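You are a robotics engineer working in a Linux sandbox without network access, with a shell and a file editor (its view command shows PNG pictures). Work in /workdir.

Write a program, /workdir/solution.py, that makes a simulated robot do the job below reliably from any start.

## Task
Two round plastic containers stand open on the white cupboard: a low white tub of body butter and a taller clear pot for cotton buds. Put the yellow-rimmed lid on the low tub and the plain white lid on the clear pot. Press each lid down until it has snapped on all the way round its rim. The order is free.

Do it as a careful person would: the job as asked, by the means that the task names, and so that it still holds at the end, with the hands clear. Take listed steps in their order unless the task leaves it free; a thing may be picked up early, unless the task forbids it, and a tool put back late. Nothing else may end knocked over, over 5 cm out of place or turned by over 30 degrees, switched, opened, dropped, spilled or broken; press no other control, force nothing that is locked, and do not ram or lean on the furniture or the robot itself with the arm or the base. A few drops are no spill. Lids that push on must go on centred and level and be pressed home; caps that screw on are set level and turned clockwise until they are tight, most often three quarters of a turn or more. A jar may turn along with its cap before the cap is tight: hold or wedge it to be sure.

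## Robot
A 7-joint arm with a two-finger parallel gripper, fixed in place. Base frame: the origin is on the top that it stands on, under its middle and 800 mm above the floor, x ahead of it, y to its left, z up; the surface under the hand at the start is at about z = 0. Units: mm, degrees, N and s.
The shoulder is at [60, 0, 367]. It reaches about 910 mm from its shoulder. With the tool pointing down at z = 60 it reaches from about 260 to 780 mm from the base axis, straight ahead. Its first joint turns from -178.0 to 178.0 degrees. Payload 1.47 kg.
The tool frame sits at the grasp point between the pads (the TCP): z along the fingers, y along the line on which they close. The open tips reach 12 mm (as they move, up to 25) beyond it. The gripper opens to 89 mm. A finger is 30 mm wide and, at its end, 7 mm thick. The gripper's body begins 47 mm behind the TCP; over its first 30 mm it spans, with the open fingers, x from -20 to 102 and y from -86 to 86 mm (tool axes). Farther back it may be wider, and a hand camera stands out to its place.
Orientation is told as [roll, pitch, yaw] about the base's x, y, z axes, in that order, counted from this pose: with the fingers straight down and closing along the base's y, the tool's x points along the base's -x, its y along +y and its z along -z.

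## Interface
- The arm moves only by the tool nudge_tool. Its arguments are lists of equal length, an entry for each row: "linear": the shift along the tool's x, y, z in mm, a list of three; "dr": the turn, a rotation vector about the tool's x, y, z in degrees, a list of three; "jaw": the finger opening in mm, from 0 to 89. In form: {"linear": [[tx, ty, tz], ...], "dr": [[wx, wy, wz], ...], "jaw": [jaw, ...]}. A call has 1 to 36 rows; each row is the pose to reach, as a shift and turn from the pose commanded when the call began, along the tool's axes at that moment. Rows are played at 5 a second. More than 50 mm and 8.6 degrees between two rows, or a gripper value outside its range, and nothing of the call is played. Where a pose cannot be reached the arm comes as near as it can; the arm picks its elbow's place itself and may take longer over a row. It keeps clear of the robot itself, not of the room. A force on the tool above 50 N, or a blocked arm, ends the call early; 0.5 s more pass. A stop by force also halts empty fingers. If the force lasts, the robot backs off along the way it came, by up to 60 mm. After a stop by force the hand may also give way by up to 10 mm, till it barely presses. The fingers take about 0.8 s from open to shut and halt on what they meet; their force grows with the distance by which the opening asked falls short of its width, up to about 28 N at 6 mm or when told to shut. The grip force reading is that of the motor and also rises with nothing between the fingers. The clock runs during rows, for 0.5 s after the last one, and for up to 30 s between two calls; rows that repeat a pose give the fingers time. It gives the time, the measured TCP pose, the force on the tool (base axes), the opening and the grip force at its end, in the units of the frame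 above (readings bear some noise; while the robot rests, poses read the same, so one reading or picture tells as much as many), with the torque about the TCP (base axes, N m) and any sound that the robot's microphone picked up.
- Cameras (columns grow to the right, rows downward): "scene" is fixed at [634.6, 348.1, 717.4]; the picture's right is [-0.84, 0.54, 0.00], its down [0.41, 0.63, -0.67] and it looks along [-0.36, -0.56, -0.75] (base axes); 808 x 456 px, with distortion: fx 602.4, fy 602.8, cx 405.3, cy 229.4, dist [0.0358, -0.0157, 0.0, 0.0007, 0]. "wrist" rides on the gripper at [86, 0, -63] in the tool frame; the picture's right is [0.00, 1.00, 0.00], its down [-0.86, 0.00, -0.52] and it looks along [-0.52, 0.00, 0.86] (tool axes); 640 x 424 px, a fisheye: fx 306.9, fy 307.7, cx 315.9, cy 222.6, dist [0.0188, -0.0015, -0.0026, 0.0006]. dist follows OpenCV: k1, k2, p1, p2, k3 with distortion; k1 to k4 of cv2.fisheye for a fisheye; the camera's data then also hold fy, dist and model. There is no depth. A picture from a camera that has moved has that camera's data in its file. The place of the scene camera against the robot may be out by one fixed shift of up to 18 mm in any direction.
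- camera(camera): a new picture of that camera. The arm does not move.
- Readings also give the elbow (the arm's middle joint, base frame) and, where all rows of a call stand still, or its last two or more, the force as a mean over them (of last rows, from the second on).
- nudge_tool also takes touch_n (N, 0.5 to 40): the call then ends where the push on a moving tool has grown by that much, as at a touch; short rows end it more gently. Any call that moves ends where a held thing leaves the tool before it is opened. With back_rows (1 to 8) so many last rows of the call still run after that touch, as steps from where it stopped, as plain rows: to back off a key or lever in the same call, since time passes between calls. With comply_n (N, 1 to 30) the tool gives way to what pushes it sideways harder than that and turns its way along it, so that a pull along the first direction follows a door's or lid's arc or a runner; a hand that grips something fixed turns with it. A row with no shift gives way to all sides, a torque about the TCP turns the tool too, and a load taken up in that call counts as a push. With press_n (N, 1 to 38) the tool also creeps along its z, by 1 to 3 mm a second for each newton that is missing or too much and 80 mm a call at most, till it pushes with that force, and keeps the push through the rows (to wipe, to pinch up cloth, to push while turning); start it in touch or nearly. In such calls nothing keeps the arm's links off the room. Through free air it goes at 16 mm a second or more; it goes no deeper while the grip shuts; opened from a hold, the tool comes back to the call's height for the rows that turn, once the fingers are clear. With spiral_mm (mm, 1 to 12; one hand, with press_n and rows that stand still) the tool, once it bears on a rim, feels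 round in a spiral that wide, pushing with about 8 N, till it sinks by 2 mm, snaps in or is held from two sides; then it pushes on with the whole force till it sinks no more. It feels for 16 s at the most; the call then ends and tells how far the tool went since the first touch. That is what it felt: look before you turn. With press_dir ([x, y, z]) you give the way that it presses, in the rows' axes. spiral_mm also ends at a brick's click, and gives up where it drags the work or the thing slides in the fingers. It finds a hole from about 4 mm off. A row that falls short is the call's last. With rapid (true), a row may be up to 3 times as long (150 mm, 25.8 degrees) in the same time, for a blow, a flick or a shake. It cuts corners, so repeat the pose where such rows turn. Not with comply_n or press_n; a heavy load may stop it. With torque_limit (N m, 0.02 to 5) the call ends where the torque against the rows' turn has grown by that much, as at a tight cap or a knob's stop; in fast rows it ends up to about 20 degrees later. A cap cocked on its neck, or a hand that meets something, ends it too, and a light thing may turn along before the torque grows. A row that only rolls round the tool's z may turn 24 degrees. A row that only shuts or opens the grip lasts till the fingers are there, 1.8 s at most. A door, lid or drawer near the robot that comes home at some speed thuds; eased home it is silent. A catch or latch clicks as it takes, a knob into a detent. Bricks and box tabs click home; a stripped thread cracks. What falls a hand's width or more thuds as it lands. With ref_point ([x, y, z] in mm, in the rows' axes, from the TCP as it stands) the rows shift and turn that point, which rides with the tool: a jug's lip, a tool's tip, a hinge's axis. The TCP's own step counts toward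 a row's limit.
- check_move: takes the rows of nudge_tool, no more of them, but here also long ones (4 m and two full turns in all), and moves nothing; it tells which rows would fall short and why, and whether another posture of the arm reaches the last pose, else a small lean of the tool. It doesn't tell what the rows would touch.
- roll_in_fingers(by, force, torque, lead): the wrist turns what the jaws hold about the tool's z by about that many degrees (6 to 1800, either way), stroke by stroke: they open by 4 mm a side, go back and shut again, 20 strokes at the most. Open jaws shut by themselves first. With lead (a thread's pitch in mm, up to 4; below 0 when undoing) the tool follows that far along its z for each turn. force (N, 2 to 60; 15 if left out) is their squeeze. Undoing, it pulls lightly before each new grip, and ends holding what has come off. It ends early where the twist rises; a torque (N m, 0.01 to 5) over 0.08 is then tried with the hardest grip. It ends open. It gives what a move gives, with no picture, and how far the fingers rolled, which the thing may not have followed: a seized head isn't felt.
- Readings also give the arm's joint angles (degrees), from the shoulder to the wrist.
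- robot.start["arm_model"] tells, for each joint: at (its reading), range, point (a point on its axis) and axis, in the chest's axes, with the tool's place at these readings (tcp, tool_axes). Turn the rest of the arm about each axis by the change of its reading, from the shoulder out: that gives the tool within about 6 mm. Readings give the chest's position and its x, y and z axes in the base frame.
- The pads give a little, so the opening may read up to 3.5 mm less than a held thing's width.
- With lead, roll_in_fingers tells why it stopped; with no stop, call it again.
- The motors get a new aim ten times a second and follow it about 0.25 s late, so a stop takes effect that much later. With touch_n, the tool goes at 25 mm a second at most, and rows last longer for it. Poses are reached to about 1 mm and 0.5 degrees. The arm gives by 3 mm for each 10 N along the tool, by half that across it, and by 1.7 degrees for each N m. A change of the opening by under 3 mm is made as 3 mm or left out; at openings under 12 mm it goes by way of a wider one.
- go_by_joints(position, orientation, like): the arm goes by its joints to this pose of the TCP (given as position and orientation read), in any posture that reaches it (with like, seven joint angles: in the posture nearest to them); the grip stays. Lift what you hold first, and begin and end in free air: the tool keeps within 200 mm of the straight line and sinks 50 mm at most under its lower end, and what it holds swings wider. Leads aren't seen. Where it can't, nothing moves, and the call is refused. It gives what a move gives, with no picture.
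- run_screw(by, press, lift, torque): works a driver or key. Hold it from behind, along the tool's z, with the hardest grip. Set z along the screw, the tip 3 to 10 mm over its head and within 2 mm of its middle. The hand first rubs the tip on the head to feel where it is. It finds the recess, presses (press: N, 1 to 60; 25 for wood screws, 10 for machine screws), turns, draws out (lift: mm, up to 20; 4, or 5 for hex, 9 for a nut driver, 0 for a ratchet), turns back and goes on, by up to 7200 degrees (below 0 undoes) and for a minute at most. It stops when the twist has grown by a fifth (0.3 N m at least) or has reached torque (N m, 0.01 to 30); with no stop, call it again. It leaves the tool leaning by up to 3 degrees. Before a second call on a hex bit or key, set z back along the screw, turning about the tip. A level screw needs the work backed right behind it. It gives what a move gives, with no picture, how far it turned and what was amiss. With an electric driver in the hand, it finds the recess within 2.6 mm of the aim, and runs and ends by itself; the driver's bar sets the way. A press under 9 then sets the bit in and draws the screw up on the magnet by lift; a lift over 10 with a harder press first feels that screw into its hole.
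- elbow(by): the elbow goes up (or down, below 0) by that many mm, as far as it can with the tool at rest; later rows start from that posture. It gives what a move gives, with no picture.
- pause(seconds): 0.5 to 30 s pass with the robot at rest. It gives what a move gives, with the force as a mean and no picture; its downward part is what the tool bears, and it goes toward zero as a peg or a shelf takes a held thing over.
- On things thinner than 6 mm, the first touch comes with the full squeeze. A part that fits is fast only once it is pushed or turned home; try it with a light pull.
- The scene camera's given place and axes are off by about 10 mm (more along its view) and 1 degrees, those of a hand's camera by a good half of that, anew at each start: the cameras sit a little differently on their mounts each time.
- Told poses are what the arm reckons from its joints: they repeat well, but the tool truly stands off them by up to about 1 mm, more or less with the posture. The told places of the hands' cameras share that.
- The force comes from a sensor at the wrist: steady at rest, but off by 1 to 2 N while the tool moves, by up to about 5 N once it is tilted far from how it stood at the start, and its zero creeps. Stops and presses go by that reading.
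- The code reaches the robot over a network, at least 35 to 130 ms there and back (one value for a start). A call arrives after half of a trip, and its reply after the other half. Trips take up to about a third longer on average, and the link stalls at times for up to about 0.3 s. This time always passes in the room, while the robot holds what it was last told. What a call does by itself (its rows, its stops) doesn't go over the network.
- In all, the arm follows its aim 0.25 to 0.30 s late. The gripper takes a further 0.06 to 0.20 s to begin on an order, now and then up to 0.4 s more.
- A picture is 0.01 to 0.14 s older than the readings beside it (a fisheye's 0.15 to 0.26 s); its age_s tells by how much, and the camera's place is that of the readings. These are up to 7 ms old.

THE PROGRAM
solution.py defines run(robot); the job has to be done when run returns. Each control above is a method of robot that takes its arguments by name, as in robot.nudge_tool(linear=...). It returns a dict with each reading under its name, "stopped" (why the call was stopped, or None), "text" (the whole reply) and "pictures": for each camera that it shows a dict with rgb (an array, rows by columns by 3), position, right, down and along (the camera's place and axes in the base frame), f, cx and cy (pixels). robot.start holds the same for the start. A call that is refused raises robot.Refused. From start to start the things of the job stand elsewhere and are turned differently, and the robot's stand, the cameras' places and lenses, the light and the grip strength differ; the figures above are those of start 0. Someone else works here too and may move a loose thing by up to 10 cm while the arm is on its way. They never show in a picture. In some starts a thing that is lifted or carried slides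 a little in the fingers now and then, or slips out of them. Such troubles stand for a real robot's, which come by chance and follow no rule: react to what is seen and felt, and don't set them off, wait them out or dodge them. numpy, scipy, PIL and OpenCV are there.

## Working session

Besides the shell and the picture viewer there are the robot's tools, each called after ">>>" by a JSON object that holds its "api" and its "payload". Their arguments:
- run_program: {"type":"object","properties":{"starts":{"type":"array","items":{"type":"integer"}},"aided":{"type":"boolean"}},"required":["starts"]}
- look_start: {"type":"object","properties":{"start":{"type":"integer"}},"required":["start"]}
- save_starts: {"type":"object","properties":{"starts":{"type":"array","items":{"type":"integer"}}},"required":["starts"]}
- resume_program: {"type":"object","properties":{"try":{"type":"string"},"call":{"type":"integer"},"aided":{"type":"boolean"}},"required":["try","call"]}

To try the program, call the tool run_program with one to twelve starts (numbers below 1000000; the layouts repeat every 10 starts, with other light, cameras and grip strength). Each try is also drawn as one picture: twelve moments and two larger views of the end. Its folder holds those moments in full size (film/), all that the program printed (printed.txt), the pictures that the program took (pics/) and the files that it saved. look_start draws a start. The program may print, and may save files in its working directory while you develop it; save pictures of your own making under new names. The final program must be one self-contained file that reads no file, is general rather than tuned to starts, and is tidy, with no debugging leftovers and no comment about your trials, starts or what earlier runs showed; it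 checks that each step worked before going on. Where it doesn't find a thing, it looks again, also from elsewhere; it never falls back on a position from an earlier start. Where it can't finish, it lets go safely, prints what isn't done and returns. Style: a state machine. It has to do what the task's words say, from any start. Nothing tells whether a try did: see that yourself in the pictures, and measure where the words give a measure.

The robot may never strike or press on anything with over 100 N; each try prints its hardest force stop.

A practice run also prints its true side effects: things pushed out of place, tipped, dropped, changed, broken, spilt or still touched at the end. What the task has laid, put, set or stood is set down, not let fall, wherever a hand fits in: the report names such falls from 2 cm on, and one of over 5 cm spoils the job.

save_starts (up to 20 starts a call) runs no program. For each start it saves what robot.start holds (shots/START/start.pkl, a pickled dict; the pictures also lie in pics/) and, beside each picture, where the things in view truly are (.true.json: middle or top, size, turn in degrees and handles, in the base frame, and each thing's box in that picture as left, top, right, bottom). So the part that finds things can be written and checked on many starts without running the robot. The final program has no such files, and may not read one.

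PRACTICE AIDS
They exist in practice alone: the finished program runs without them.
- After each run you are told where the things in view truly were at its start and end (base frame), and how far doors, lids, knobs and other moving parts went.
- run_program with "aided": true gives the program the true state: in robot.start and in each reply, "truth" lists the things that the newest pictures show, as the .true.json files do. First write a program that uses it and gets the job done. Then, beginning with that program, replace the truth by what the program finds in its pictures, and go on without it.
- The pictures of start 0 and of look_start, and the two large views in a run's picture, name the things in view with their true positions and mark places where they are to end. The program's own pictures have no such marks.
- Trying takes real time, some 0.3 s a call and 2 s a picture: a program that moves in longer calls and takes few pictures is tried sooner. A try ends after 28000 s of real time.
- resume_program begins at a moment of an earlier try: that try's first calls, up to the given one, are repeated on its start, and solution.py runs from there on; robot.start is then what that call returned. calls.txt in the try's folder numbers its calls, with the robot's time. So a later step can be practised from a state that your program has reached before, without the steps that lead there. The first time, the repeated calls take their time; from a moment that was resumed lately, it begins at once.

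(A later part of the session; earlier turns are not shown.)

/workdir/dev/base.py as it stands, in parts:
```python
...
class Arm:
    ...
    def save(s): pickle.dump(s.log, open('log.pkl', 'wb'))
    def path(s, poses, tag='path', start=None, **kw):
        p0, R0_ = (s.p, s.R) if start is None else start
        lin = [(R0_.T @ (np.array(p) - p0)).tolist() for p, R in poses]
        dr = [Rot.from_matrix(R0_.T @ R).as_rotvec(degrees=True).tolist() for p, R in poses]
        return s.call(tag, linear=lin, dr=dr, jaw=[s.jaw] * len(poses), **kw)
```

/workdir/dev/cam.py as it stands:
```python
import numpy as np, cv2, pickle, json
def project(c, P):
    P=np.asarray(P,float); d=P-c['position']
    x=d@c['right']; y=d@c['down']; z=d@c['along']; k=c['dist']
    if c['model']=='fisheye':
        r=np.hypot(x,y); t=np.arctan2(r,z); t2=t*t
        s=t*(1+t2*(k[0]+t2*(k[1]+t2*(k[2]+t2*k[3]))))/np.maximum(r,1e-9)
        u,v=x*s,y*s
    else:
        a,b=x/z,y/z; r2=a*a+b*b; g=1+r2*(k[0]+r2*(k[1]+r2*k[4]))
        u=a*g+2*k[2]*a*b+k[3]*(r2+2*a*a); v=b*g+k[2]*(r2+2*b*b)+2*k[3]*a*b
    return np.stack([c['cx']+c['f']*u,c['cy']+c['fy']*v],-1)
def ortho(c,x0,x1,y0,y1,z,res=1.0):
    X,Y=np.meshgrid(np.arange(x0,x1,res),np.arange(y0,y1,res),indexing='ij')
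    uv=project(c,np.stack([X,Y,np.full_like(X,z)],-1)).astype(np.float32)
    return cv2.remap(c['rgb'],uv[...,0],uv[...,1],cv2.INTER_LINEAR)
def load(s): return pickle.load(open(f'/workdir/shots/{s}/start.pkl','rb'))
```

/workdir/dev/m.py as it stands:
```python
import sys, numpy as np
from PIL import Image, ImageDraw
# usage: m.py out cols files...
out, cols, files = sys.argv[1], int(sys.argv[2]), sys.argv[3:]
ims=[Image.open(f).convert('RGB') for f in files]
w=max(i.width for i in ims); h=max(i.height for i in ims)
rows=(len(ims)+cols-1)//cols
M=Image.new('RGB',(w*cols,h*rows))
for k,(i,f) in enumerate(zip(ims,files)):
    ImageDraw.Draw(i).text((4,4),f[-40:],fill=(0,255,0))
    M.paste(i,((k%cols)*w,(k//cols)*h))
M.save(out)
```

View /workdir/runs/008_start14/film.png

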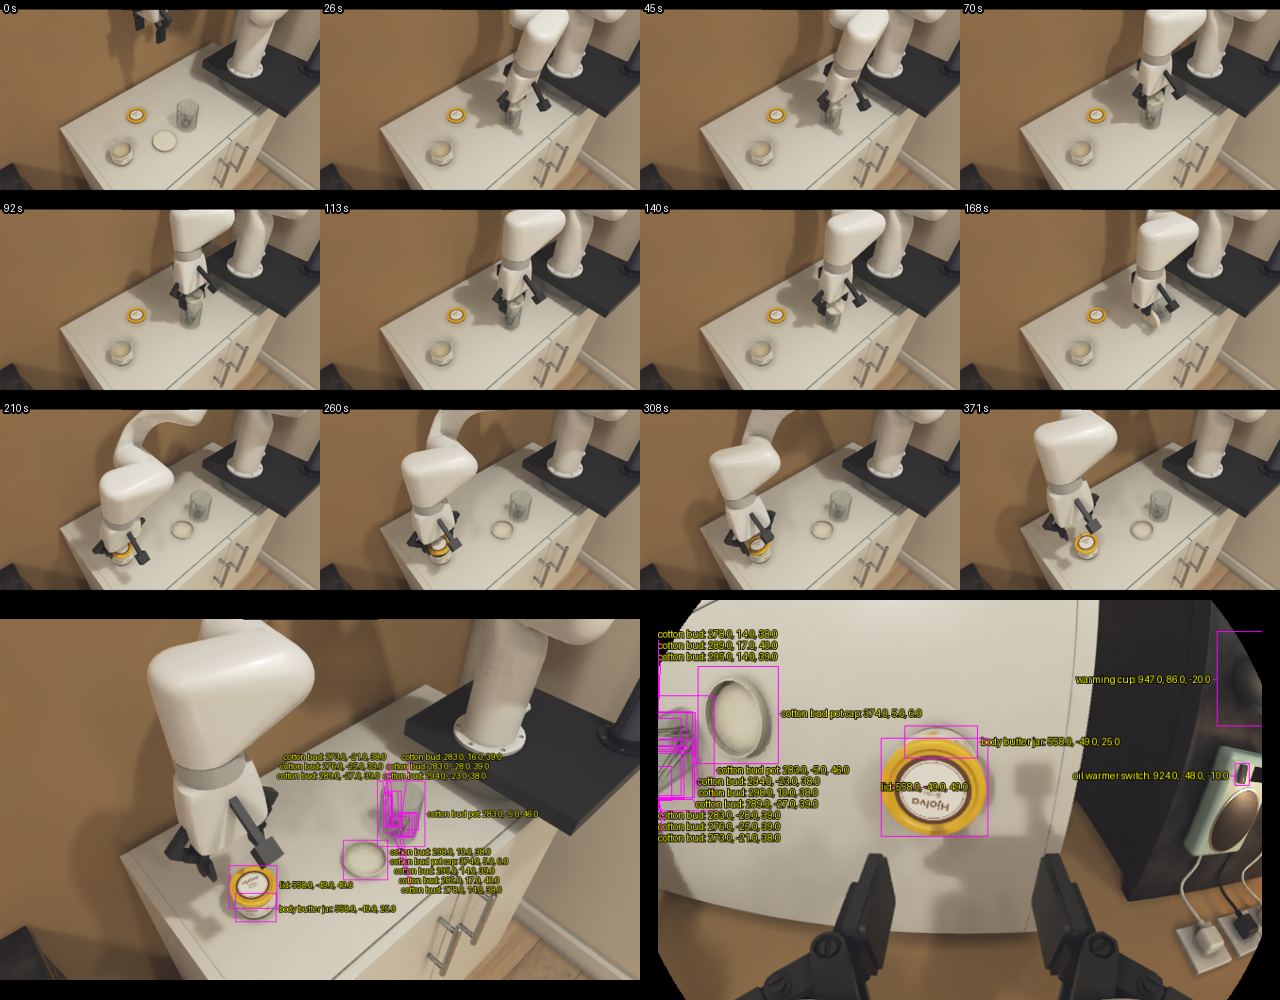

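```bash
cd /workdir; tail -n +150 runs/008_start14/printed.txt | cut -c1-190 | grep -v '^above\|^hook\|^back\|^level' 
```

```text
   TRUTH [283.0, -5.0, 46.0] 0 [374.0, 5.0, 6.0] 180 [0.0, 12.0]
move          | t 194.5 [321.7, -4.7, 219.9] [0.0, -0.1, -90.0] F [-0.6, 0.1, -0.2] T [-0.02, -0.07, 0.0] w 88.9 0.0   {}
move          | t 196.7 [451.0, -149.7, 219.9] [0.0, 0.0, -90.0] F [0.33, -0.22, -0.12] T [-0.02, 0.01, 0.0] w 88.9 0.1   {}
move          | t 198.8 [449.6, -149.6, 50.4] [0.0, 0.0, -90.0] F [0.53, -0.07, -0.41] T [0.0, -0.01, 0.0] w 88.9 0.1   {}
move          | t 200.6 [450.2, -150.2, 20.0] [0.0, 0.0, -90.0] F [0.24, 0.1, 0.3] T [-0.03, 0.05, 0.0] w 88.9 0.0   {}
grip          | t 201.9 [450.3, -150.2, 20.1] [0.0, -0.1, -90.0] F [0.08, 0.23, 0.58] T [-0.04, 0.01, 0.01] w 72.0 27.7   {}
B [ 0.2350808   0.         20.09962032]
move          | t 204.2 [450.0, -150.6, 200.2] [0.0, 0.0, -90.0] F [-0.03, -0.1, 0.29] T [0.03, 0.05, 0.0] w 70.7 28.2   {}
move          | t 206.2 [582.8, -43.0, 199.7] [0.0, 0.0, -89.7] F [0.36, 0.02, -0.21] T [0.02, -0.04, 0.0] w 70.5 28.0   {}
move          | t 208.1 [583.0, -44.1, 94.3] [-0.2, 0.0, -90.2] F [0.37, 0.06, -0.45] T [0.0, 0.05, 0.0] w 70.5 27.6   {}
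   TRUTH [583.0, -44.0, 25.0] 0 [583.0, -43.0, 56.0] 12 [42.0, 69.0]
down          | t 215.4 [583.5, -48.1, 66.3] [-0.5, -0.2, -89.6] F [-0.4, -0.2, 0.6] T [0.02, -0.02, 0.0] w 70.5 27.9 STOP stopped in row 3: the force on the tool changed by as much a {'stop
   TRUTH [583.0, -48.0, 25.0] 0 [583.0, -48.0, 50.0] 0 [44.0, 55.0]
RESULT lid 0 0 depth 2.799620320283907
   TRUTH [583.0, -48.0, 25.0] 0 [583.0, -48.0, 70.0] 1 [64.0, 75.0]
   TRUTH [584.0, -47.0, 25.0] 0 [585.0, -47.0, 57.0] 12 [43.0, 70.0]
down          | t 224.0 [584.3, -44.8, 66.6] [0.1, 0.3, -90.0] F [0.1, -0.4, 0.5] T [0.04, 0.01, 0.0] w 70.5 28.3 STOP stopped in row 3: the force on the tool changed by as much a {'stopped 
   TRUTH [585.0, -44.0, 25.0] 0 [584.0, -44.0, 50.0] 0 [45.0, 55.0]
RESULT lid 0 1.5 depth 2.49962032028391
   TRUTH [584.0, -44.0, 25.0] 0 [584.0, -44.0, 69.0] 0 [64.0, 74.0]
   TRUTH [584.0, -45.0, 25.0] 0 [583.0, -43.0, 56.0] 12 [42.0, 69.0]
down          | t 232.7 [582.5, -47.9, 66.4] [0.2, -0.1, -89.8] F [0.1, -0.3, 0.3] T [0.01, 0.04, 0.01] w 70.5 28.4 STOP stopped in row 3: the force on the tool changed by as much a {'stoppe
   TRUTH [582.0, -48.0, 25.0] 0 [583.0, -48.0, 50.0] 0 [45.0, 55.0]
RESULT lid 0 -1.5 depth 2.6996203202838984
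   TRUTH [582.0, -48.0, 25.0] 0 [582.0, -48.0, 70.0] 0 [65.0, 75.0]
   TRUTH [582.0, -48.0, 25.0] 0 [582.0, -49.0, 56.0] 12 [43.0, 70.0]
down          | t 241.2 [582.1, -46.4, 66.4] [-0.1, 0.3, -89.9] F [-0.1, -0.1, 0.6] T [-0.01, 0.0, 0.0] w 70.5 27.6 STOP stopped in row 3: the force on the tool changed by as much a {'stoppe
   TRUTH [582.0, -45.0, 25.0] 0 [582.0, -46.0, 50.0] 0 [45.0, 55.0]
RESULT lid 1.5 0 depth 2.6996203202838984
   TRUTH [582.0, -46.0, 25.0] 0 [581.0, -46.0, 70.0] 0 [65.0, 75.0]
   TRUTH [582.0, -48.0, 25.0] 0 [582.0, -48.0, 56.0] 12 [42.0, 70.0]
down          | t 249.9 [581.9, -51.6, 66.3] [-0.1, 0.0, -90.0] F [-0.2, 0.1, 0.8] T [-0.03, -0.03, -0.01] w 70.5 27.8 STOP stopped in row 3: the force on the tool changed by as much a {'sto
   TRUTH [582.0, -51.0, 25.0] 0 [582.0, -51.0, 49.0] 0 [45.0, 54.0]
RESULT lid -1.5 0 depth 2.799620320283907
   TRUTH [582.0, -51.0, 25.0] 0 [582.0, -52.0, 69.0] 0 [64.0, 74.0]
   TRUTH [582.0, -51.0, 25.0] 0 [583.0, -52.0, 56.0] 12 [42.0, 69.0]
down          | t 258.6 [583.6, -48.9, 66.8] [0.4, 0.1, -90.1] F [0.0, 0.1, 0.3] T [-0.03, 0.01, 0.0] w 70.5 28.4 STOP stopped in row 3: the force on the tool changed by as much a {'stopped 
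   TRUTH [584.0, -48.0, 25.0] 0 [584.0, -48.0, 50.0] 0 [45.0, 55.0]
RESULT lid 1.5 1.5 depth 2.299620320283907
   TRUTH [584.0, -48.0, 25.0] 0 [583.0, -49.0, 69.0] 0 [64.0, 74.0]
   TRUTH [583.0, -50.0, 25.0] 0 [582.0, -50.0, 56.0] 12 [42.0, 69.0]
down          | t 267.1 [582.6, -53.7, 66.5] [0.3, 0.1, -89.9] F [-0.1, 0.0, 0.3] T [-0.02, 0.01, 0.01] w 70.5 27.9 STOP stopped in row 3: the force on the tool changed by as much a {'stoppe
   TRUTH [582.0, -53.0, 25.0] 0 [583.0, -53.0, 50.0] 0 [45.0, 55.0]
RESULT lid -1.5 -1.5 depth 2.599620320283904
   TRUTH [582.0, -53.0, 25.0] 0 [582.0, -53.0, 69.0] 0 [64.0, 74.0]
   TRUTH [582.0, -53.0, 25.0] 0 [581.0, -54.0, 55.0] 12 [42.0, 69.0]
down          | t 276.1 [580.6, -51.3, 66.3] [0.1, 0.3, -90.2] F [0.3, -0.2, 0.8] T [0.0, 0.06, 0.01] w 70.5 27.9 STOP stopped in row 4: the force on the tool changed by as much a {'stopped 
   TRUTH [581.0, -51.0, 25.0] 0 [581.0, -51.0, 50.0] 0 [45.0, 55.0]
RESULT lid 1.5 -1.5 depth 2.799620320283907
   TRUTH [581.0, -51.0, 25.0] 0 [580.0, -51.0, 69.0] 0 [64.0, 74.0]
   TRUTH [581.0, -54.0, 25.0] 0 [582.0, -53.0, 57.0] 12 [44.0, 71.0]
down          | t 284.8 [583.0, -56.8, 66.2] [0.2, 0.0, -90.0] F [0.0, 0.1, 1.0] T [-0.02, 0.03, 0.01] w 70.5 27.8 STOP stopped in row 3: the force on the tool changed by as much a {'stopped
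   TRUTH [583.0, -56.0, 25.0] 0 [583.0, -56.0, 50.0] 0 [45.0, 54.0]
RESULT lid -1.5 1.5 depth 2.8996203202839013
   TRUTH [583.0, -56.0, 25.0] 0 [583.0, -56.0, 69.0] 0 [64.0, 74.0]
   TRUTH [585.0, -55.0, 25.0] 0 [586.0, -55.0, 56.0] 12 [42.0, 69.0]
down          | t 293.7 [585.5, -53.1, 66.3] [-0.1, 0.1, -90.4] F [0.1, -0.1, 1.0] T [-0.01, -0.01, 0.0] w 70.5 27.4 STOP stopped in row 4: the force on the tool changed by as much a {'stopp
   TRUTH [586.0, -52.0, 25.0] 0 [586.0, -53.0, 49.0] 0 [45.0, 54.0]
RESULT lid 0 2.5 depth 2.799620320283907
   TRUTH [586.0, -52.0, 25.0] 0 [585.0, -53.0, 69.0] 0 [64.0, 74.0]
   TRUTH [584.0, -54.0, 25.0] 0 [583.0, -52.0, 55.0] 12 [42.0, 68.0]
down          | t 302.3 [584.0, -55.5, 66.3] [0.0, -0.2, -89.6] F [-0.1, -0.1, 0.5] T [0.01, -0.01, 0.0] w 70.5 28.2 STOP stopped in row 3: the force on the tool changed by as much a {'stopp
   TRUTH [584.0, -55.0, 25.0] 0 [584.0, -55.0, 50.0] 0 [45.0, 54.0]
RESULT lid 0 -2.5 depth 2.799620320283907
   TRUTH [584.0, -55.0, 25.0] 0 [584.0, -56.0, 69.0] 0 [64.0, 74.0]
   TRUTH [584.0, -54.0, 25.0] 0 [584.0, -55.0, 56.0] 12 [43.0, 69.0]
down          | t 310.8 [584.3, -51.4, 66.3] [0.0, 0.0, -90.2] F [0.1, 0.1, 0.4] T [-0.04, 0.04, 0.01] w 70.5 28.2 STOP stopped in row 2: the force on the tool changed by as much a {'stopped
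   TRUTH [584.0, -51.0, 25.0] 0 [584.0, -51.0, 49.0] 0 [45.0, 54.0]
RESULT lid 0 0 depth 2.799620320283907
   TRUTH [584.0, -51.0, 25.0] 0 [584.0, -51.0, 70.0] 0 [65.0, 74.0]
down          | t 317.1 [584.1, -51.6, 66.3] [0.0, 0.0, -90.2] F [0.2, 0.0, 0.3] T [-0.04, 0.04, 0.01] w 70.5 27.4 STOP stopped in row 21: the force on the tool changed by as much  {'stopped
grip          | t 318.3 [584.1, -51.6, 66.2] [0.0, 0.0, -90.2] F [0.13, -0.07, 0.05] T [0.02, 0.01, 0.01] w 88.9 0.1   {}
   TRUTH [584.0, -51.0, 25.0] 0 [584.0, -51.0, 49.0] 0 [45.0, 54.0]
grip          | t 321.2 [584.6, -51.8, 116.1] [0.0, 0.0, -90.2] F [0.1, -0.2, -0.14] T [0.01, 0.04, 0.01] w 0.0 22.4   {}
move          | t 322.4 [613.4, -51.2, 84.3] [-0.2, 0.0, -89.7] F [-0.1, -0.1, 0.1] T [-0.01, 0.0, 0.01] w 0.0 22.5   {}
touch 30 0    | t 324.6 [614.9, -50.9, 78.3] [0.0, 0.0, -89.8] F [-0.1, -0.3, 1.1] T [0.02, -0.01, 0.01] w 0.0 22.0 STOP stopped in row 8: the force on the tool changed by as much a {'stoppe
press 5       | t 326.9 [613.8, -50.8, 76.9] [0.3, 0.0, -89.8] F [1.01, -0.16, 3.69] T [0.03, 0.0, 0.01] w 0.0 22.8   {}
press 8       | t 329.1 [614.3, -50.7, 76.6] [0.4, 0.0, -89.8] F [0.04, -0.39, 7.91] T [0.02, 0.06, 0.01] w 0.0 22.1   {}
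press 11      | t 331.3 [614.2, -50.6, 76.5] [0.5, 0.0, -89.8] F [-0.04, -0.27, 10.95] T [0.02, 0.03, 0.01] w 0.0 22.0   {}
press 14      | t 333.5 [614.7, -50.6, 76.5] [0.7, 0.0, -89.8] F [-0.28, 0.04, 14.4] T [-0.01, 0.04, 0.0] w 0.0 22.4   {}
press 17      | t 335.7 [615.2, -50.6, 76.3] [0.9, 0.0, -89.8] F [-0.17, 0.16, 17.03] T [-0.02, 0.03, 0.0] w 0.0 21.9   {}
press 20      | t 338.0 [616.4, -50.5, 76.1] [1.1, 0.0, -89.7] F [0.38, 0.51, 20.33] T [-0.01, 0.05, 0.0] w 0.0 21.8   {}
press 23      | t 340.2 [616.9, -50.4, 75.9] [1.4, -0.1, -89.8] F [0.9, 0.3, 23.31] T [0.01, 0.05, 0.0] w 0.0 22.1   {}
press 26      | t 342.4 [617.6, -50.9, 75.7] [1.6, -0.1, -89.7] F [1.29, 0.18, 26.17] T [-0.02, 0.0, -0.01] w 0.0 21.6   {}
press 30      | t 344.6 [618.3, -50.6, 75.7] [1.9, -0.1, -89.7] F [2.35, -0.01, 29.81] T [0.04, 0.03, 0.0] w 0.0 22.0   {}
press 35      | t 346.8 [621.5, -50.7, 74.8] [2.7, -0.1, -89.7] F [4.45, -0.03, 33.99] T [-0.02, 0.04, 0.01] w 0.0 21.8   {}
   TRUTH [574.0, -50.0, 25.0] 0 [574.0, -50.0, 49.0] 0 [45.0, 54.0]
move          | t 349.1 [554.6, -51.0, 85.7] [0.1, 0.0, -90.2] F [0.3, -0.1, 0.2] T [0.0, 0.05, 0.0] w 0.0 22.9   {}
touch 30 180  | t 351.1 [554.7, -50.9, 78.7] [0.1, 0.0, -90.2] F [0.3, 0.2, 0.7] T [-0.05, -0.03, 0.01] w 0.0 22.1 STOP stopped in row 7: the force on the tool changed by as much a {'heard':
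press 15      | t 353.3 [555.4, -50.9, 78.1] [0.5, 0.0, -90.2] F [-2.83, 0.02, 14.66] T [0.01, 0.11, 0.01] w 0.0 22.0   {}
press 25      | t 355.5 [555.7, -50.9, 77.9] [0.8, -0.1, -90.2] F [-5.69, -0.05, 26.47] T [0.01, 0.12, 0.01] w 0.0 22.6   {}
press 35      | t 357.7 [556.4, -51.0, 77.8] [1.2, -0.1, -90.2] F [-7.64, 0.66, 37.82] T [0.02, 0.18, 0.01] w 0.0 22.2   {}
   TRUTH [567.0, -49.0, 25.0] 0 [567.0, -49.0, 49.0] 0 [45.0, 54.0]
move          | t 360.1 [584.5, -52.0, 85.4] [0.0, 0.0, -90.2] F [0.2, -0.2, 0.3] T [0.0, 0.04, 0.0] w 0.0 22.5   {}
touch 0 0     | t 362.2 [584.6, -50.9, 78.6] [0.0, 0.0, -90.2] F [-0.4, 0.1, 1.3] T [-0.04, 0.04, 0.01] w 0.0 22.1 STOP stopped in row 8: the force on the tool changed by as much a {'stopped
press 15      | t 364.4 [585.4, -51.4, 78.4] [0.6, 0.0, -89.7] F [-2.27, 0.46, 14.22] T [0.01, 0.11, 0.01] w 0.0 21.7   {}
press 25      | t 366.6 [586.3, -51.3, 78.2] [1.0, 0.0, -89.7] F [-4.56, 0.31, 26.26] T [0.1, 0.13, 0.01] w 0.0 21.8   {}
press 35      | t 369.0 [587.3, -51.2, 78.0] [1.5, 0.0, -89.7] F [-6.4, 1.09, 37.28] T [0.04, 0.12, 0.03] w 0.0 22.3   {}
   TRUTH [558.0, -49.0, 25.0] 0 [558.0, -49.0, 49.0] 0 [45.0, 54.0]
```

```bash
cd /workdir; ls runs/008_start14/pics | head -20; ls runs/008_start14/pics | wc -l; P=runs/008_start14/pics; f=($(ls $P/*wrist.png)); python dev/m.py /tmp/a.png 2 ${f[1]} ${f[2]} ${f[3]} ${f[4]} ${f[5]} ${f[7]}; grep -h '^grip\|^move' runs/00[367]*/printed.txt | cut -c1-150 | grep -A1 '^grip.*w 7[0-4]' | head -40
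```

```text
000_scene.json
000_scene.png
000_wrist.json
000_wrist.png
006_wrist.json
006_wrist.png
011_wrist.json
011_wrist.png
015_wrist.json
015_wrist.png
017_wrist.json
017_wrist.png
021_wrist.json
021_wrist.png
024_wrist.json
024_wrist.png
027_wrist.json
027_wrist.png
030_wrist.json
030_wrist.png
180
grip          | t   7.7 [399.3, -0.3, 20.4] [-0.1, 0.1, -0.3] F [0.19, 0.15, 0.57] T [0.0, 0.03, 0.01] w 73.5 27.8   {}
move          | t  10.0 [400.1, 0.5, 199.0] [0.1, 0.2, 0.2] F [-0.48, 0.12, 0.12] T [0.01, -0.04, 0.01] w 73.5 27.7   {}
--
grip          | t 116.1 [400.1, -149.7, 19.3] [0.0, 0.0, 0.4] F [-0.35, -0.61, 0.38] T [0.09, -0.05, 0.01] w 72.0 28.0   {}
move          | t 118.4 [399.8, -150.3, 201.4] [0.1, 0.1, -0.1] F [-0.34, 0.08, 0.14] T [0.01, 0.04, 0.0] w 72.0 27.7   {}
--
grip          | t   7.7 [400.1, -0.4, 19.6] [-0.1, 0.1, -0.3] F [-0.09, 0.36, 0.76] T [-0.04, -0.01, 0.01] w 73.5 27.7   {}
move          | t  10.0 [400.1, 0.7, 200.6] [0.0, 0.2, 0.2] F [-0.42, 0.14, 0.13] T [0.01, -0.01, 0.0] w 73.5 28.0   {}
--
grip          | t 133.9 [399.5, -149.7, 20.1] [0.1, -0.1, 0.0] F [-0.29, -0.27, 0.37] T [0.06, -0.04, 0.0] w 72.0 28.2   {}
move          | t 136.2 [400.1, -149.7, 200.1] [0.1, 0.0, -0.1] F [-0.43, 0.03, 0.35] T [0.05, -0.01, 0.0] w 72.0 27.3   {}
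```

View /tmp/a.png

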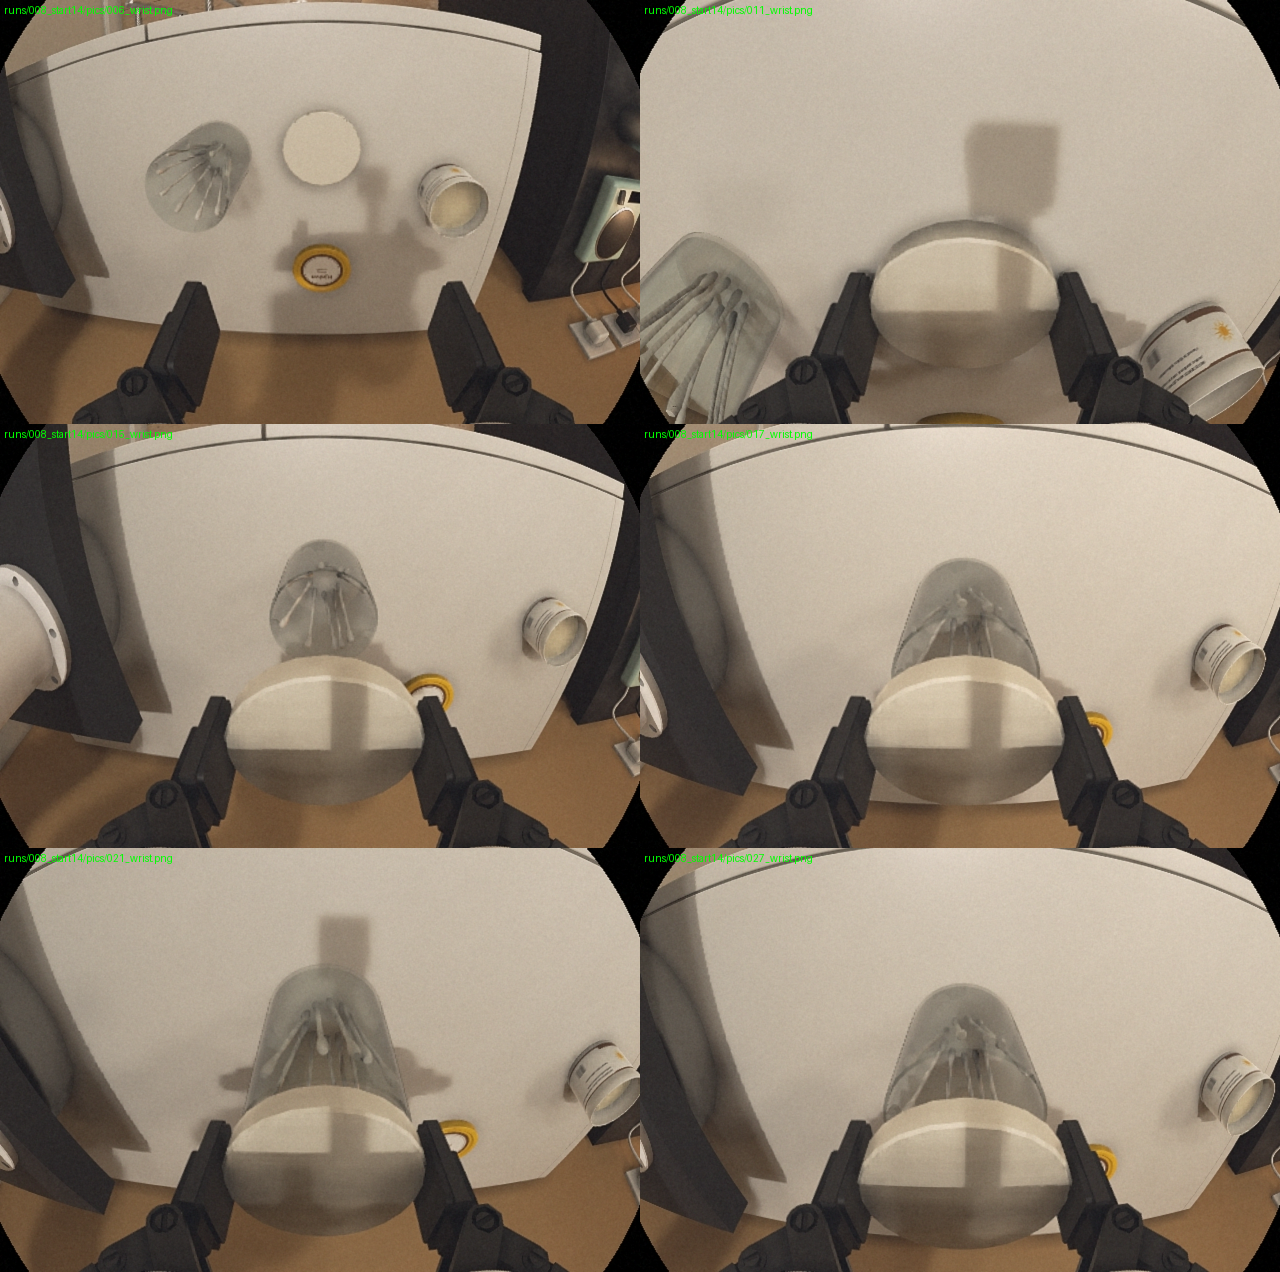

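```bash
cd /workdir; cat > /tmp/v.py <<'E'
import sys; sys.path.insert(0,'dev')
from cam import *
from PIL import Image
rows=[]
for s in range(10):
    d=load(s); a=d['pictures']['scene']['rgb']; b=d['pictures']['wrist']['rgb']
    a=cv2.resize(a,None,fx=.5,fy=.5,interpolation=cv2.INTER_AREA); b=cv2.resize(b,(344,228),interpolation=cv2.INTER_AREA)
    rows.append(np.hstack([a,b])); print(s,d['position'],d['orientation'],np.round(d['pictures']['scene']['position']),np.round(d['pictures']['scene']['along'],2), d['joint angles'])
M=np.vstack([np.hstack(rows[i:i+2]) for i in range(0,10,2)])
Image.fromarray(M).save('/tmp/a.png')
print(d['arm_model'])
E
python /tmp/v.py
```

```text
0 [382.0, -16.1, 377.6] [-0.1, 0.0, 0.1] [635. 348. 717.] [-0.36 -0.56 -0.75] [-74.7, -56.2, 48.6, 133.6, 38.5, 90.8, 138.0]
1 [429.9, 304.5, 371.6] [0.0, 0.0, 0.0] [856. 363. 736.] [-0.56 -0.44 -0.7 ] [33.0, 0.3, 6.5, 109.2, 0.0, 70.4, -140.5]
2 [545.5, -62.3, 277.9] [0.0, 0.0, 0.0] [273. 435. 629.] [ 0.13 -0.77 -0.63] [27.1, 8.1, -35.7, 117.2, 5.7, 56.3, 168.5]
3 [279.1, -157.5, 285.1] [0.0, 0.0, -0.1] [783. 394. 541.] [-0.54 -0.67 -0.51] [-49.9, -40.1, 13.3, 157.5, 9.6, 62.2, 135.9]
4 [457.9, -68.8, 315.3] [0.0, 0.0, 0.0] [726. 283. 707.] [-0.48 -0.42 -0.77] [-98.0, -53.3, 68.9, 127.4, 49.0, 82.4, 130.4]
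5 [250.3, 326.8, 343.8] [0.0, 0.0, 0.0] [474. 808. 595.] [-0.14 -0.75 -0.65] [51.4, -18.4, 7.5, 132.7, 2.6, 65.6, -122.5]
6 [462.2, -23.0, 268.5] [0.0, 0.0, 0.0] [626. 593. 539.] [-0.25 -0.79 -0.56] [86.9, 56.8, -105.5, 131.6, 55.3, 78.7, 134.1]
7 [442.9, -135.6, 282.0] [0.0, 0.0, 0.0] [976. 628. 795.] [-0.49 -0.62 -0.61] [-107.4, -50.9, 73.5, 130.5, 50.1, 76.0, 121.3]
8 [387.6, 58.4, 374.0] [0.0, 0.0, -0.3] [836. -95. 738.] [-0.58  0.07 -0.81] [60.0, -38.5, -38.9, 134.7, -23.5, 78.2, -146.9]
9 [356.4, -165.0, 348.4] [0.1, 0.0, 0.0] [923. -33. 570.] [-0.78 -0.03 -0.63] [-59.8, -29.7, 26.2, 138.2, 13.5, 69.6, 138.5]
{'at': [-59.84, -29.69, 26.2, 138.15, 13.53, 69.57, 138.5], 'range': [[-175.0, 175.0], [-116.0, 118.0], [-175.0, 175.0], [-3.0, 181.0], [-175.0, 175.0], [-95.0, 178.0], [-175.0, 175.0]], 'point': [[60.0, 0.0, 0.0], [60.0, 0.0, 0.0], [-12.9, 125.5, 254.6], [27.7, 101.8, 277.9], [299.6, -114.8, 228.4], [299.6, -114.8, 228.4], [356.5, -165.1, 131.3]], 'axis': [[0.0, 0.0, 1.0], [0.8646, 0.5024, 0.0], [-0.2489, 0.4283, 0.8687], [0.5832, 0.7824, -0.2187], [0.7013, -0.6207, -0.3506], [0.6629, 0.7487, 0.0005], [-0.0008, 0.0014, -1.0]], 'slides': [False, False, False, False, False, False, False], 'tcp': [356.3, -164.8, -18.5], 'tool_axes': [[-1.0, 0.0004, 0.0008], [0.0004, 1.0, 0.0014], [-0.0008, 0.0014, -1.0]]}
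```

View /tmp/a.png

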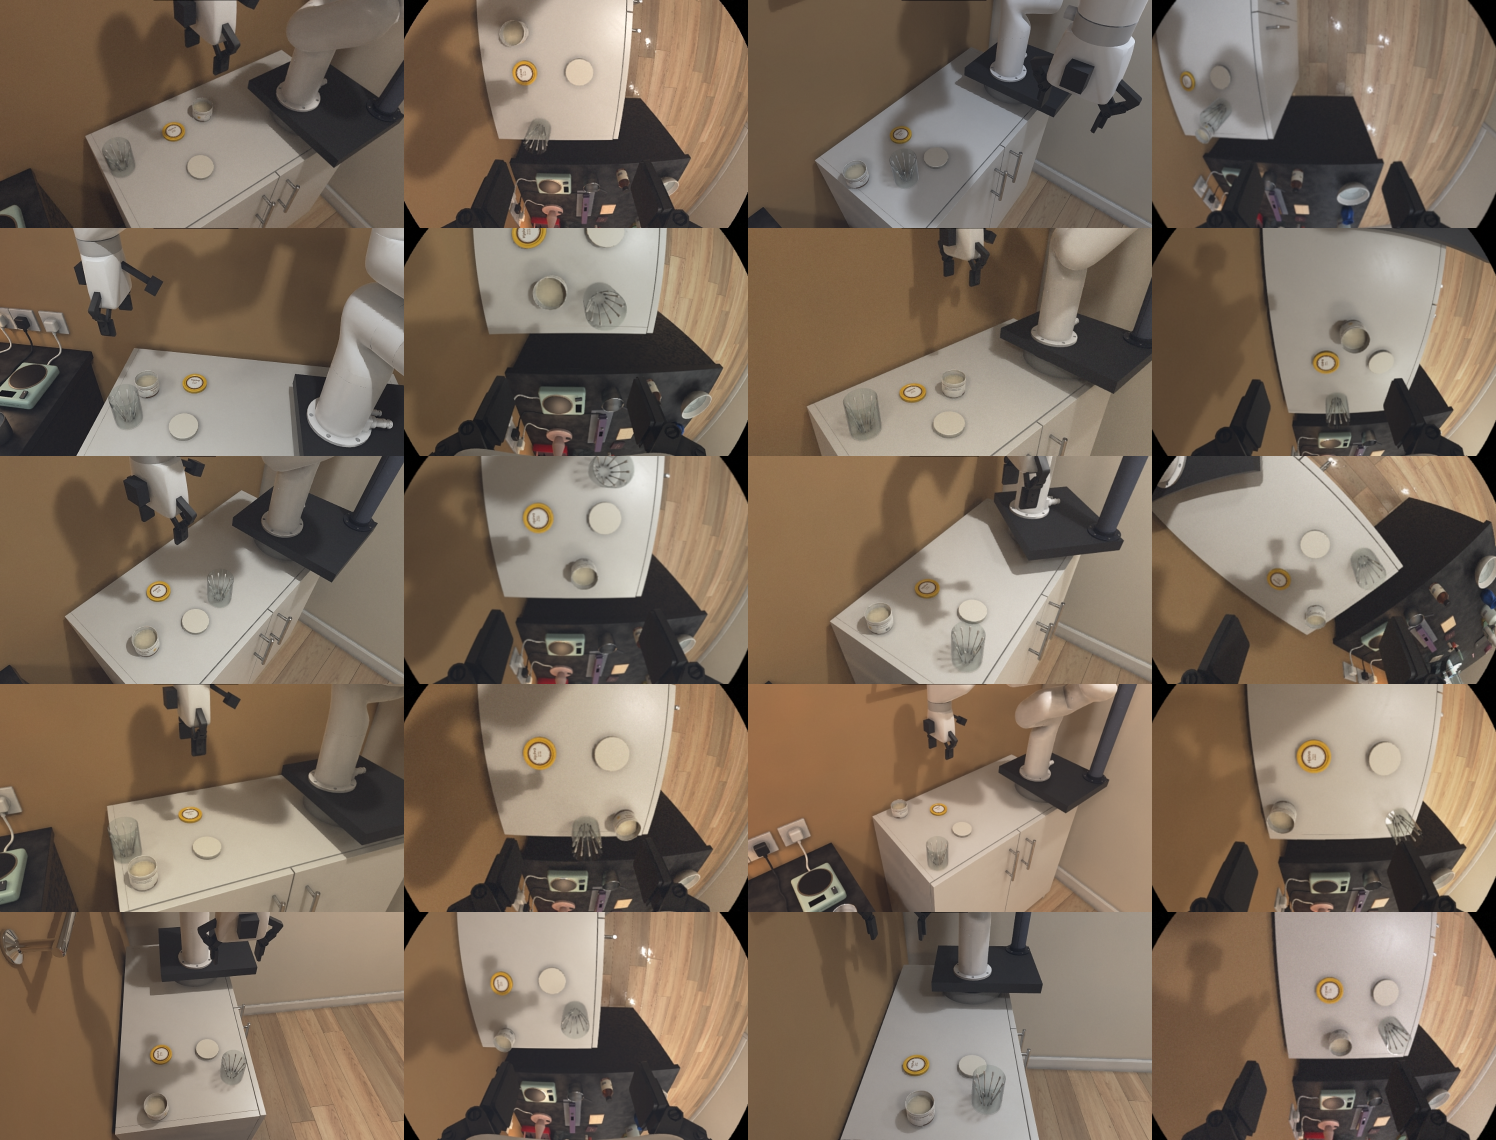

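```bash
cd /workdir; grep -n "heard" runs/*/printed.txt | sed -E 's/(.{120}).*(.heard.: [^,}]*).*/\1 \2/' ; ls runs/008_start14; P=runs/008_start14/pics; f=($(ls $P/*wrist.png)); echo ${#f[@]}; python dev/m.py /tmp/a.png 2 ${f[45]} ${f[46]} ${f[47]} ${f[48]} ${f[49]} ${f[50]}
```

```text
runs/002_start0/printed.txt:81:press 10 | t 53.9 [289.0, -161.3, 64.2] [0.1, -0.1, 0.0] F [-1.6, 0.8, 12.0] T [0.21, 0.0 'heard': 'snap'
runs/002_start0/printed.txt:95:heard: snap
runs/003_start0/printed.txt:54:press         | t  74.3 [585.5, -124.7, 117.5] [-0.3, -0.4, 0.0] F [-5.76, 3.78, 25.69] T 'heard': 'snap'
runs/003_start0/printed.txt:124:press 10      | t 169.4 [288.4, -160.6, 63.0] [-0.2, -0.1, -0.2] F [-0.95, 0.46, 8.0] T  'heard': 'snap'
runs/006_start0/printed.txt:94:down          | t 102.7 [624.2, -127.9, 105.8] [0.1, -7.1, 0.0] F [-0.1, -0.1, 0.3] T [0. 'heard': 'thud'
runs/008_start14/printed.txt:290:touch 30 180  | t 351.1 [554.7, -50.9, 78.7] [0.1, 0.0, -90.2] F [0.3, 0.2, 0.7] T [-0. 'heard': 'snap'
calls.txt
film
film.png
log.pkl
pics
printed.txt
solution.py
89
```

View /tmp/a.png

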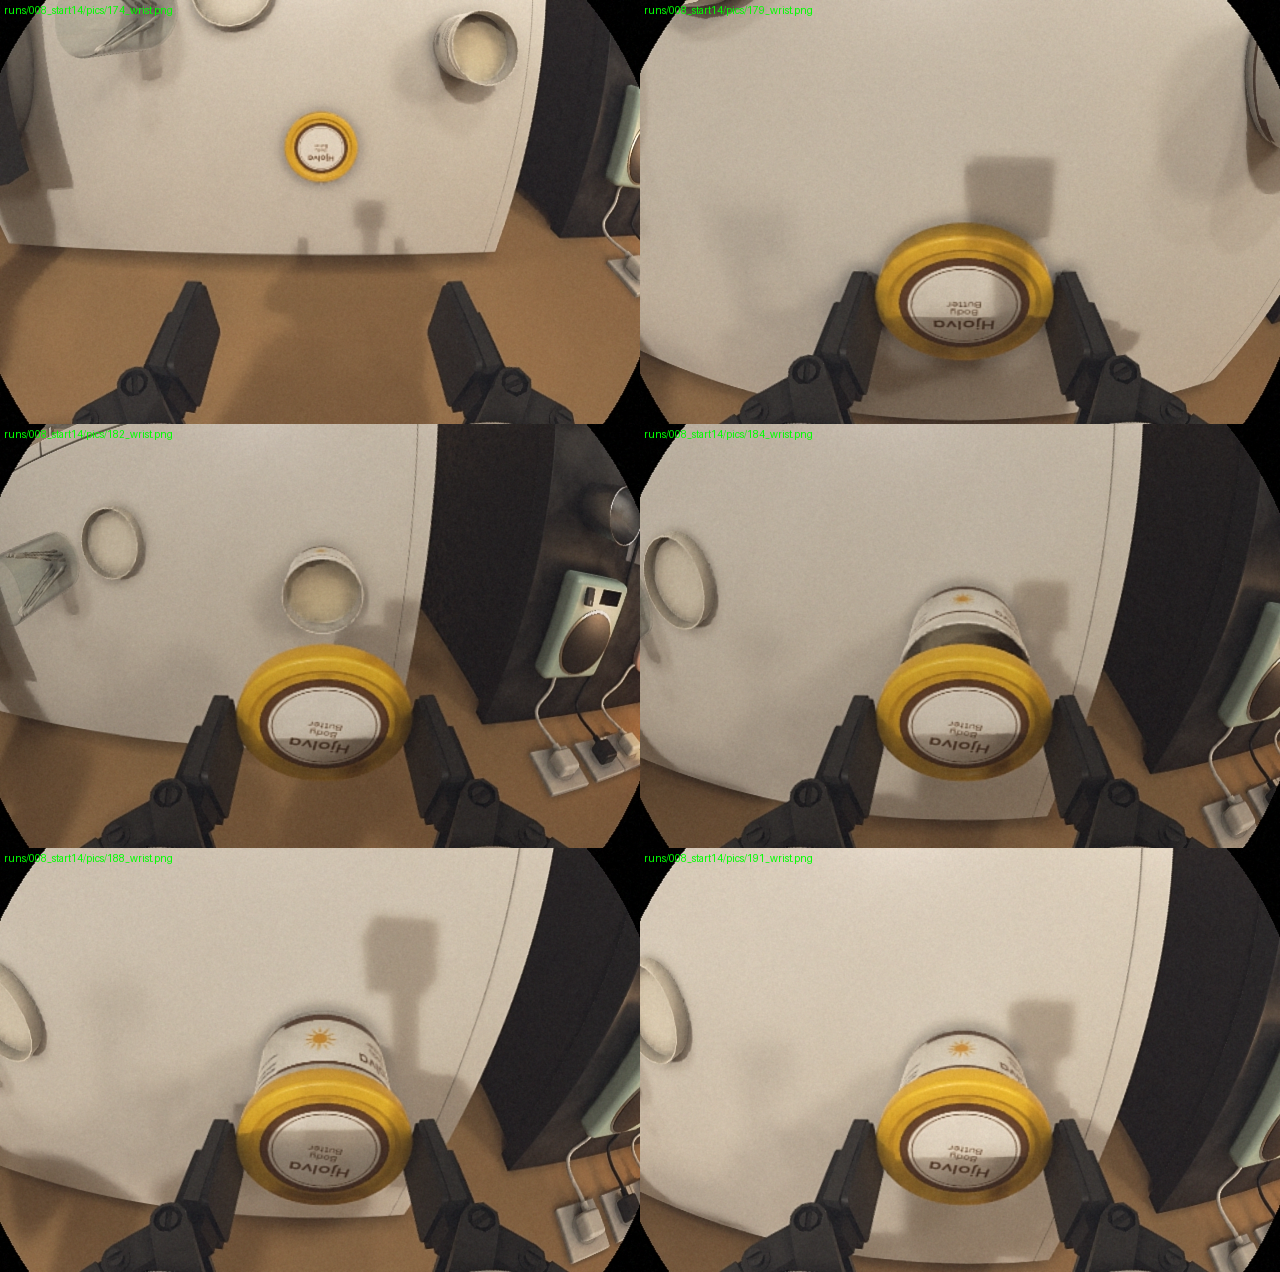

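>>> {"api": "save_starts", "payload": {"starts": [20,21,22,23,24,25,26,27,28,29,30,31,32,33,34,35,36,37,38,39]}}

```text
shots/20: start.pkl, pics/000_scene.true.json, pics/000_wrist.true.json
shots/21: start.pkl, pics/000_scene.true.json, pics/000_wrist.true.json
shots/22: start.pkl, pics/000_scene.true.json, pics/000_wrist.true.json
shots/23: start.pkl, pics/000_scene.true.json, pics/000_wrist.true.json
shots/24: start.pkl, pics/000_scene.true.json, pics/000_wrist.true.json
shots/25: start.pkl, pics/000_scene.true.json, pics/000_wrist.true.json
shots/26: start.pkl, pics/000_scene.true.json, pics/000_wrist.true.json
shots/27: start.pkl, pics/000_scene.true.json, pics/000_wrist.true.json
shots/28: start.pkl, pics/000_scene.true.json, pics/000_wrist.true.json
shots/29: start.pkl, pics/000_scene.true.json, pics/000_wrist.true.json
shots/30: start.pkl, pics/000_scene.true.json, pics/000_wrist.true.json
shots/31: start.pkl, pics/000_scene.true.json, pics/000_wrist.true.json
shots/32: start.pkl, pics/000_scene.true.json, pics/000_wrist.true.json
shots/33: start.pkl, pics/000_scene.true.json, pics/000_wrist.true.json
shots/34: start.pkl, pics/000_scene.true.json, pics/000_wrist.true.json
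shots/35: start.pkl, pics/000_scene.true.json, pics/000_wrist.true.json
shots/36: start.pkl, pics/000_scene.true.json, pics/000_wrist.true.json
shots/37: start.pkl, pics/000_scene.true.json, pics/000_wrist.true.json
shots/38: start.pkl, pics/000_scene.true.json, pics/000_wrist.true.json
shots/39: start.pkl, pics/000_scene.true.json, pics/000_wrist.true.json
```

```bash
cd /workdir; cat > /tmp/v.py <<'E'
import sys; sys.path.insert(0,'dev')
from cam import *
from PIL import Image
rows=[]
for s in (1,5,8,9,13,17):
    d=load(s); r=[]
    for cam in ('scene','wrist'):
        a=d['pictures'][cam]['rgb'].astype(np.float32)
        L=np.log(cv2.GaussianBlur(a,(0,0),1.2)+8)
        warm=L[...,0]-L[...,2]; yel=L[...,1]-L[...,2]
        g=L.mean(2); gm=np.hypot(cv2.Sobel(g,-1,1,0),cv2.Sobel(g,-1,0,1))/8
        for m in (warm/1.4,yel/1.4,cv2.medianBlur(np.clip(gm*255/0.02,0,255).astype(np.uint8),15)/255):
            r.append(cv2.resize(cv2.applyColorMap(np.clip(m*255,0,255).astype(np.uint8),cv2.COLORMAP_TURBO)[...,::-1],(250,160),interpolation=cv2.INTER_AREA))
    rows.append(np.hstack(r))
Image.fromarray(np.vstack(rows)).save('/tmp/a.png')
E
python /tmp/v.py; cat shots/5/pics/*scene.true.json | head -40; python -c "
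import sys; sys.path.insert(0,'dev')
from cam import *
for s in (0,10,4,14): d=load(s); print(d['position'],d['joint angles']); print({k:v for k,v in d['pictures']['wrist'].items() if k!='rgb'})
print(d.keys())"
```

```text
{"time_s": 0.0, "things": [{"name": "body butter jar", "centre": [552.0, 318.0, 25.0], "size": [64.0, 64.0, 49.0], "yaw": 97.0, "tilt": 0, "foot_top_z": [0.0, 49.0], "box": [233, 293, 291, 358]}, {"name": "cotton bud pot", "centre": [362.0, 447.0, 46.0], "size": [71.0, 71.0, 91.0], "yaw": 31.0, "tilt": 0, "foot_top_z": [0.0, 91.0], "box": [406, 329, 476, 434]}, {"name": "cotton bud", "centre": [342.0, 435.0, 40.0], "size": [5.0, 5.0, 75.0], "yaw": -59.0, "tilt": 15, "foot_top_z": [3.0, 76.0], "box": [445, 348, 463, 398]}, {"name": "cotton bud", "centre": [353.0, 426.0, 40.0], "size": [5.0, 5.0, 75.0], "yaw": -23.0, "tilt": 15, "foot_top_z": [3.0, 76.0], "box": [437, 340, 447, 395]}, {"name": "cotton bud", "centre": [339.0, 449.0, 40.0], "size": [5.0, 5.0, 75.0], "yaw": -95.0, "tilt": 15, "foot_top_z": [3.0, 76.0], "box": [450, 361, 472, 403]}, {"name": "cotton bud", "centre": [367.0, 425.0, 40.0], "size": [5.0, 5.0, 75.0], "yaw": 13.0, "tilt": 15, "foot_top_z": [3.0, 76.0], "box": [425, 341, 434, 395]}, {"name": "cotton bud pot cap", "centre": [318.0, 318.0, 6.0], "size": [74.0, 74.0, 12.0], "yaw": -135.0, "tilt": 0, "foot_top_z": [0.0, 12.0], "box": [421, 287, 479, 336]}, {"name": "cotton bud", "centre": [345.0, 462.0, 40.0], "size": [5.0, 5.0, 75.0], "yaw": -131.0, "tilt": 15, "foot_top_z": [3.0, 76.0], "box": [446, 378, 470, 410]}, {"name": "cotton bud", "centre": [379.0, 432.0, 40.0], "size": [5.0, 5.0, 75.0], "yaw": 49.0, "tilt": 15, "foot_top_z": [3.0, 76.0], "box": [412, 352, 429, 399]}, {"name": "cotton bud", "centre": [357.0, 469.0, 40.0], "size":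 [5.0, 5.0, 75.0], "yaw": -167.0, "tilt": 15, "foot_top_z": [3.0, 76.0], "box": [441, 388, 456, 415]}, {"name": "cotton bud", "centre": [385.0, 445.0, 40.0], "size": [5.0, 5.0, 75.0], "yaw": 85.0, "tilt": 15, "foot_top_z": [3.0, 76.0], "box": [408, 367, 427, 406]}, {"name": "cotton bud", "centre": [371.0, 468.0, 40.0], "size": [5.0, 5.0, 75.0], "yaw": 157.0, "tilt": 15, "foot_top_z": [3.0, 76.0], "box": [432, 391, 438, 416]}, {"name": "cotton bud", "centre": [381.0, 459.0, 40.0], "size": [5.0, 5.0, 75.0], "yaw": 121.0, "tilt": 15, "foot_top_z": [3.0, 76.0], "box": [415, 382, 430, 412]}, {"name": "lid", "centre": [424.0, 212.0, 5.0], "size": [72.0, 72.0, 10.0], "yaw": -135.0, "tilt": 0, "foot_top_z": [0.0, 10.0], "box": [333, 246, 384, 285]}]}[382.0, -16.1, 377.6] [-74.7, -56.2, 48.6, 133.6, 38.5, 90.8, 138.0]
{'position': array([295.8, -16.2, 441.1]), 'right': array([-8.0e-04,  1.0e+00, -1.1e-03]), 'down': array([0.8566, 0.0012, 0.5159]), 'along': array([ 5.159e-01, -4.000e-04, -8.566e-01]), 'f': 306.9, 'cx': 315.9, 'cy': 222.6, 'fy': 307.7, 'dist': array([ 0.0188, -0.0015, -0.0026,  0.0006]), 'model': 'fisheye', 'age_s': 0.221}
[477.5, 239.4, 278.4] [9.2, 5.5, 21.2, 119.2, -2.5, 55.7, -148.3]
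{'position': array([391.1, 239.4, 341.7]), 'right': array([-0.002 ,  1.    , -0.0031]), 'down': array([0.8556, 0.0033, 0.5177]), 'along': array([ 0.5177, -0.0017, -0.8556]), 'f': 306.9, 'cx': 315.9, 'cy': 222.6, 'fy': 307.7, 'dist': array([ 0.0188, -0.0015, -0.0026,  0.0006]), 'model': 'fisheye', 'age_s': 0.196}
[457.9, -68.8, 315.3] [-98.0, -53.3, 68.9, 127.4, 49.0, 82.4, 130.4]
{'position': array([371.5, -69.6, 378.8]), 'right': array([-8.0e-04,  1.0e+00, -1.5e-03]), 'down': array([0.8566, 0.0015, 0.516 ]), 'along': array([ 5.160e-01, -8.000e-04, -8.566e-01]), 'f': 306.9, 'cx': 315.9, 'cy': 222.6, 'fy': 307.7, 'dist': array([ 0.0188, -0.0015, -0.0026,  0.0006]), 'model': 'fisheye', 'age_s': 0.184}
[351.2, -173.5, 286.2] [-58.3, -25.5, 25.9, 146.2, 13.0, 57.6, 138.3]
{'position': array([ 265. , -173.4,  349.3]), 'right': array([-1.4e-03,  1.0e+00,  9.0e-04]), 'down': array([8.539e-01, 7.000e-04, 5.205e-01]), 'along': array([ 0.5205,  0.0015, -0.8539]), 'f': 306.9, 'cx': 315.9, 'cy': 222.6, 'fy': 307.7, 'dist': array([ 0.0188, -0.0015, -0.0026,  0.0006]), 'model': 'fisheye', 'age_s': 0.172}
dict_keys(['stopped', 'text', 'time', 'position', 'orientation', 'wrist_force', 'ft_torque', 'width', 'grasp_force', 'joint angles', 'elbow', 'chest position', 'chest axes', 'pictures', 'arm_model'])
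```

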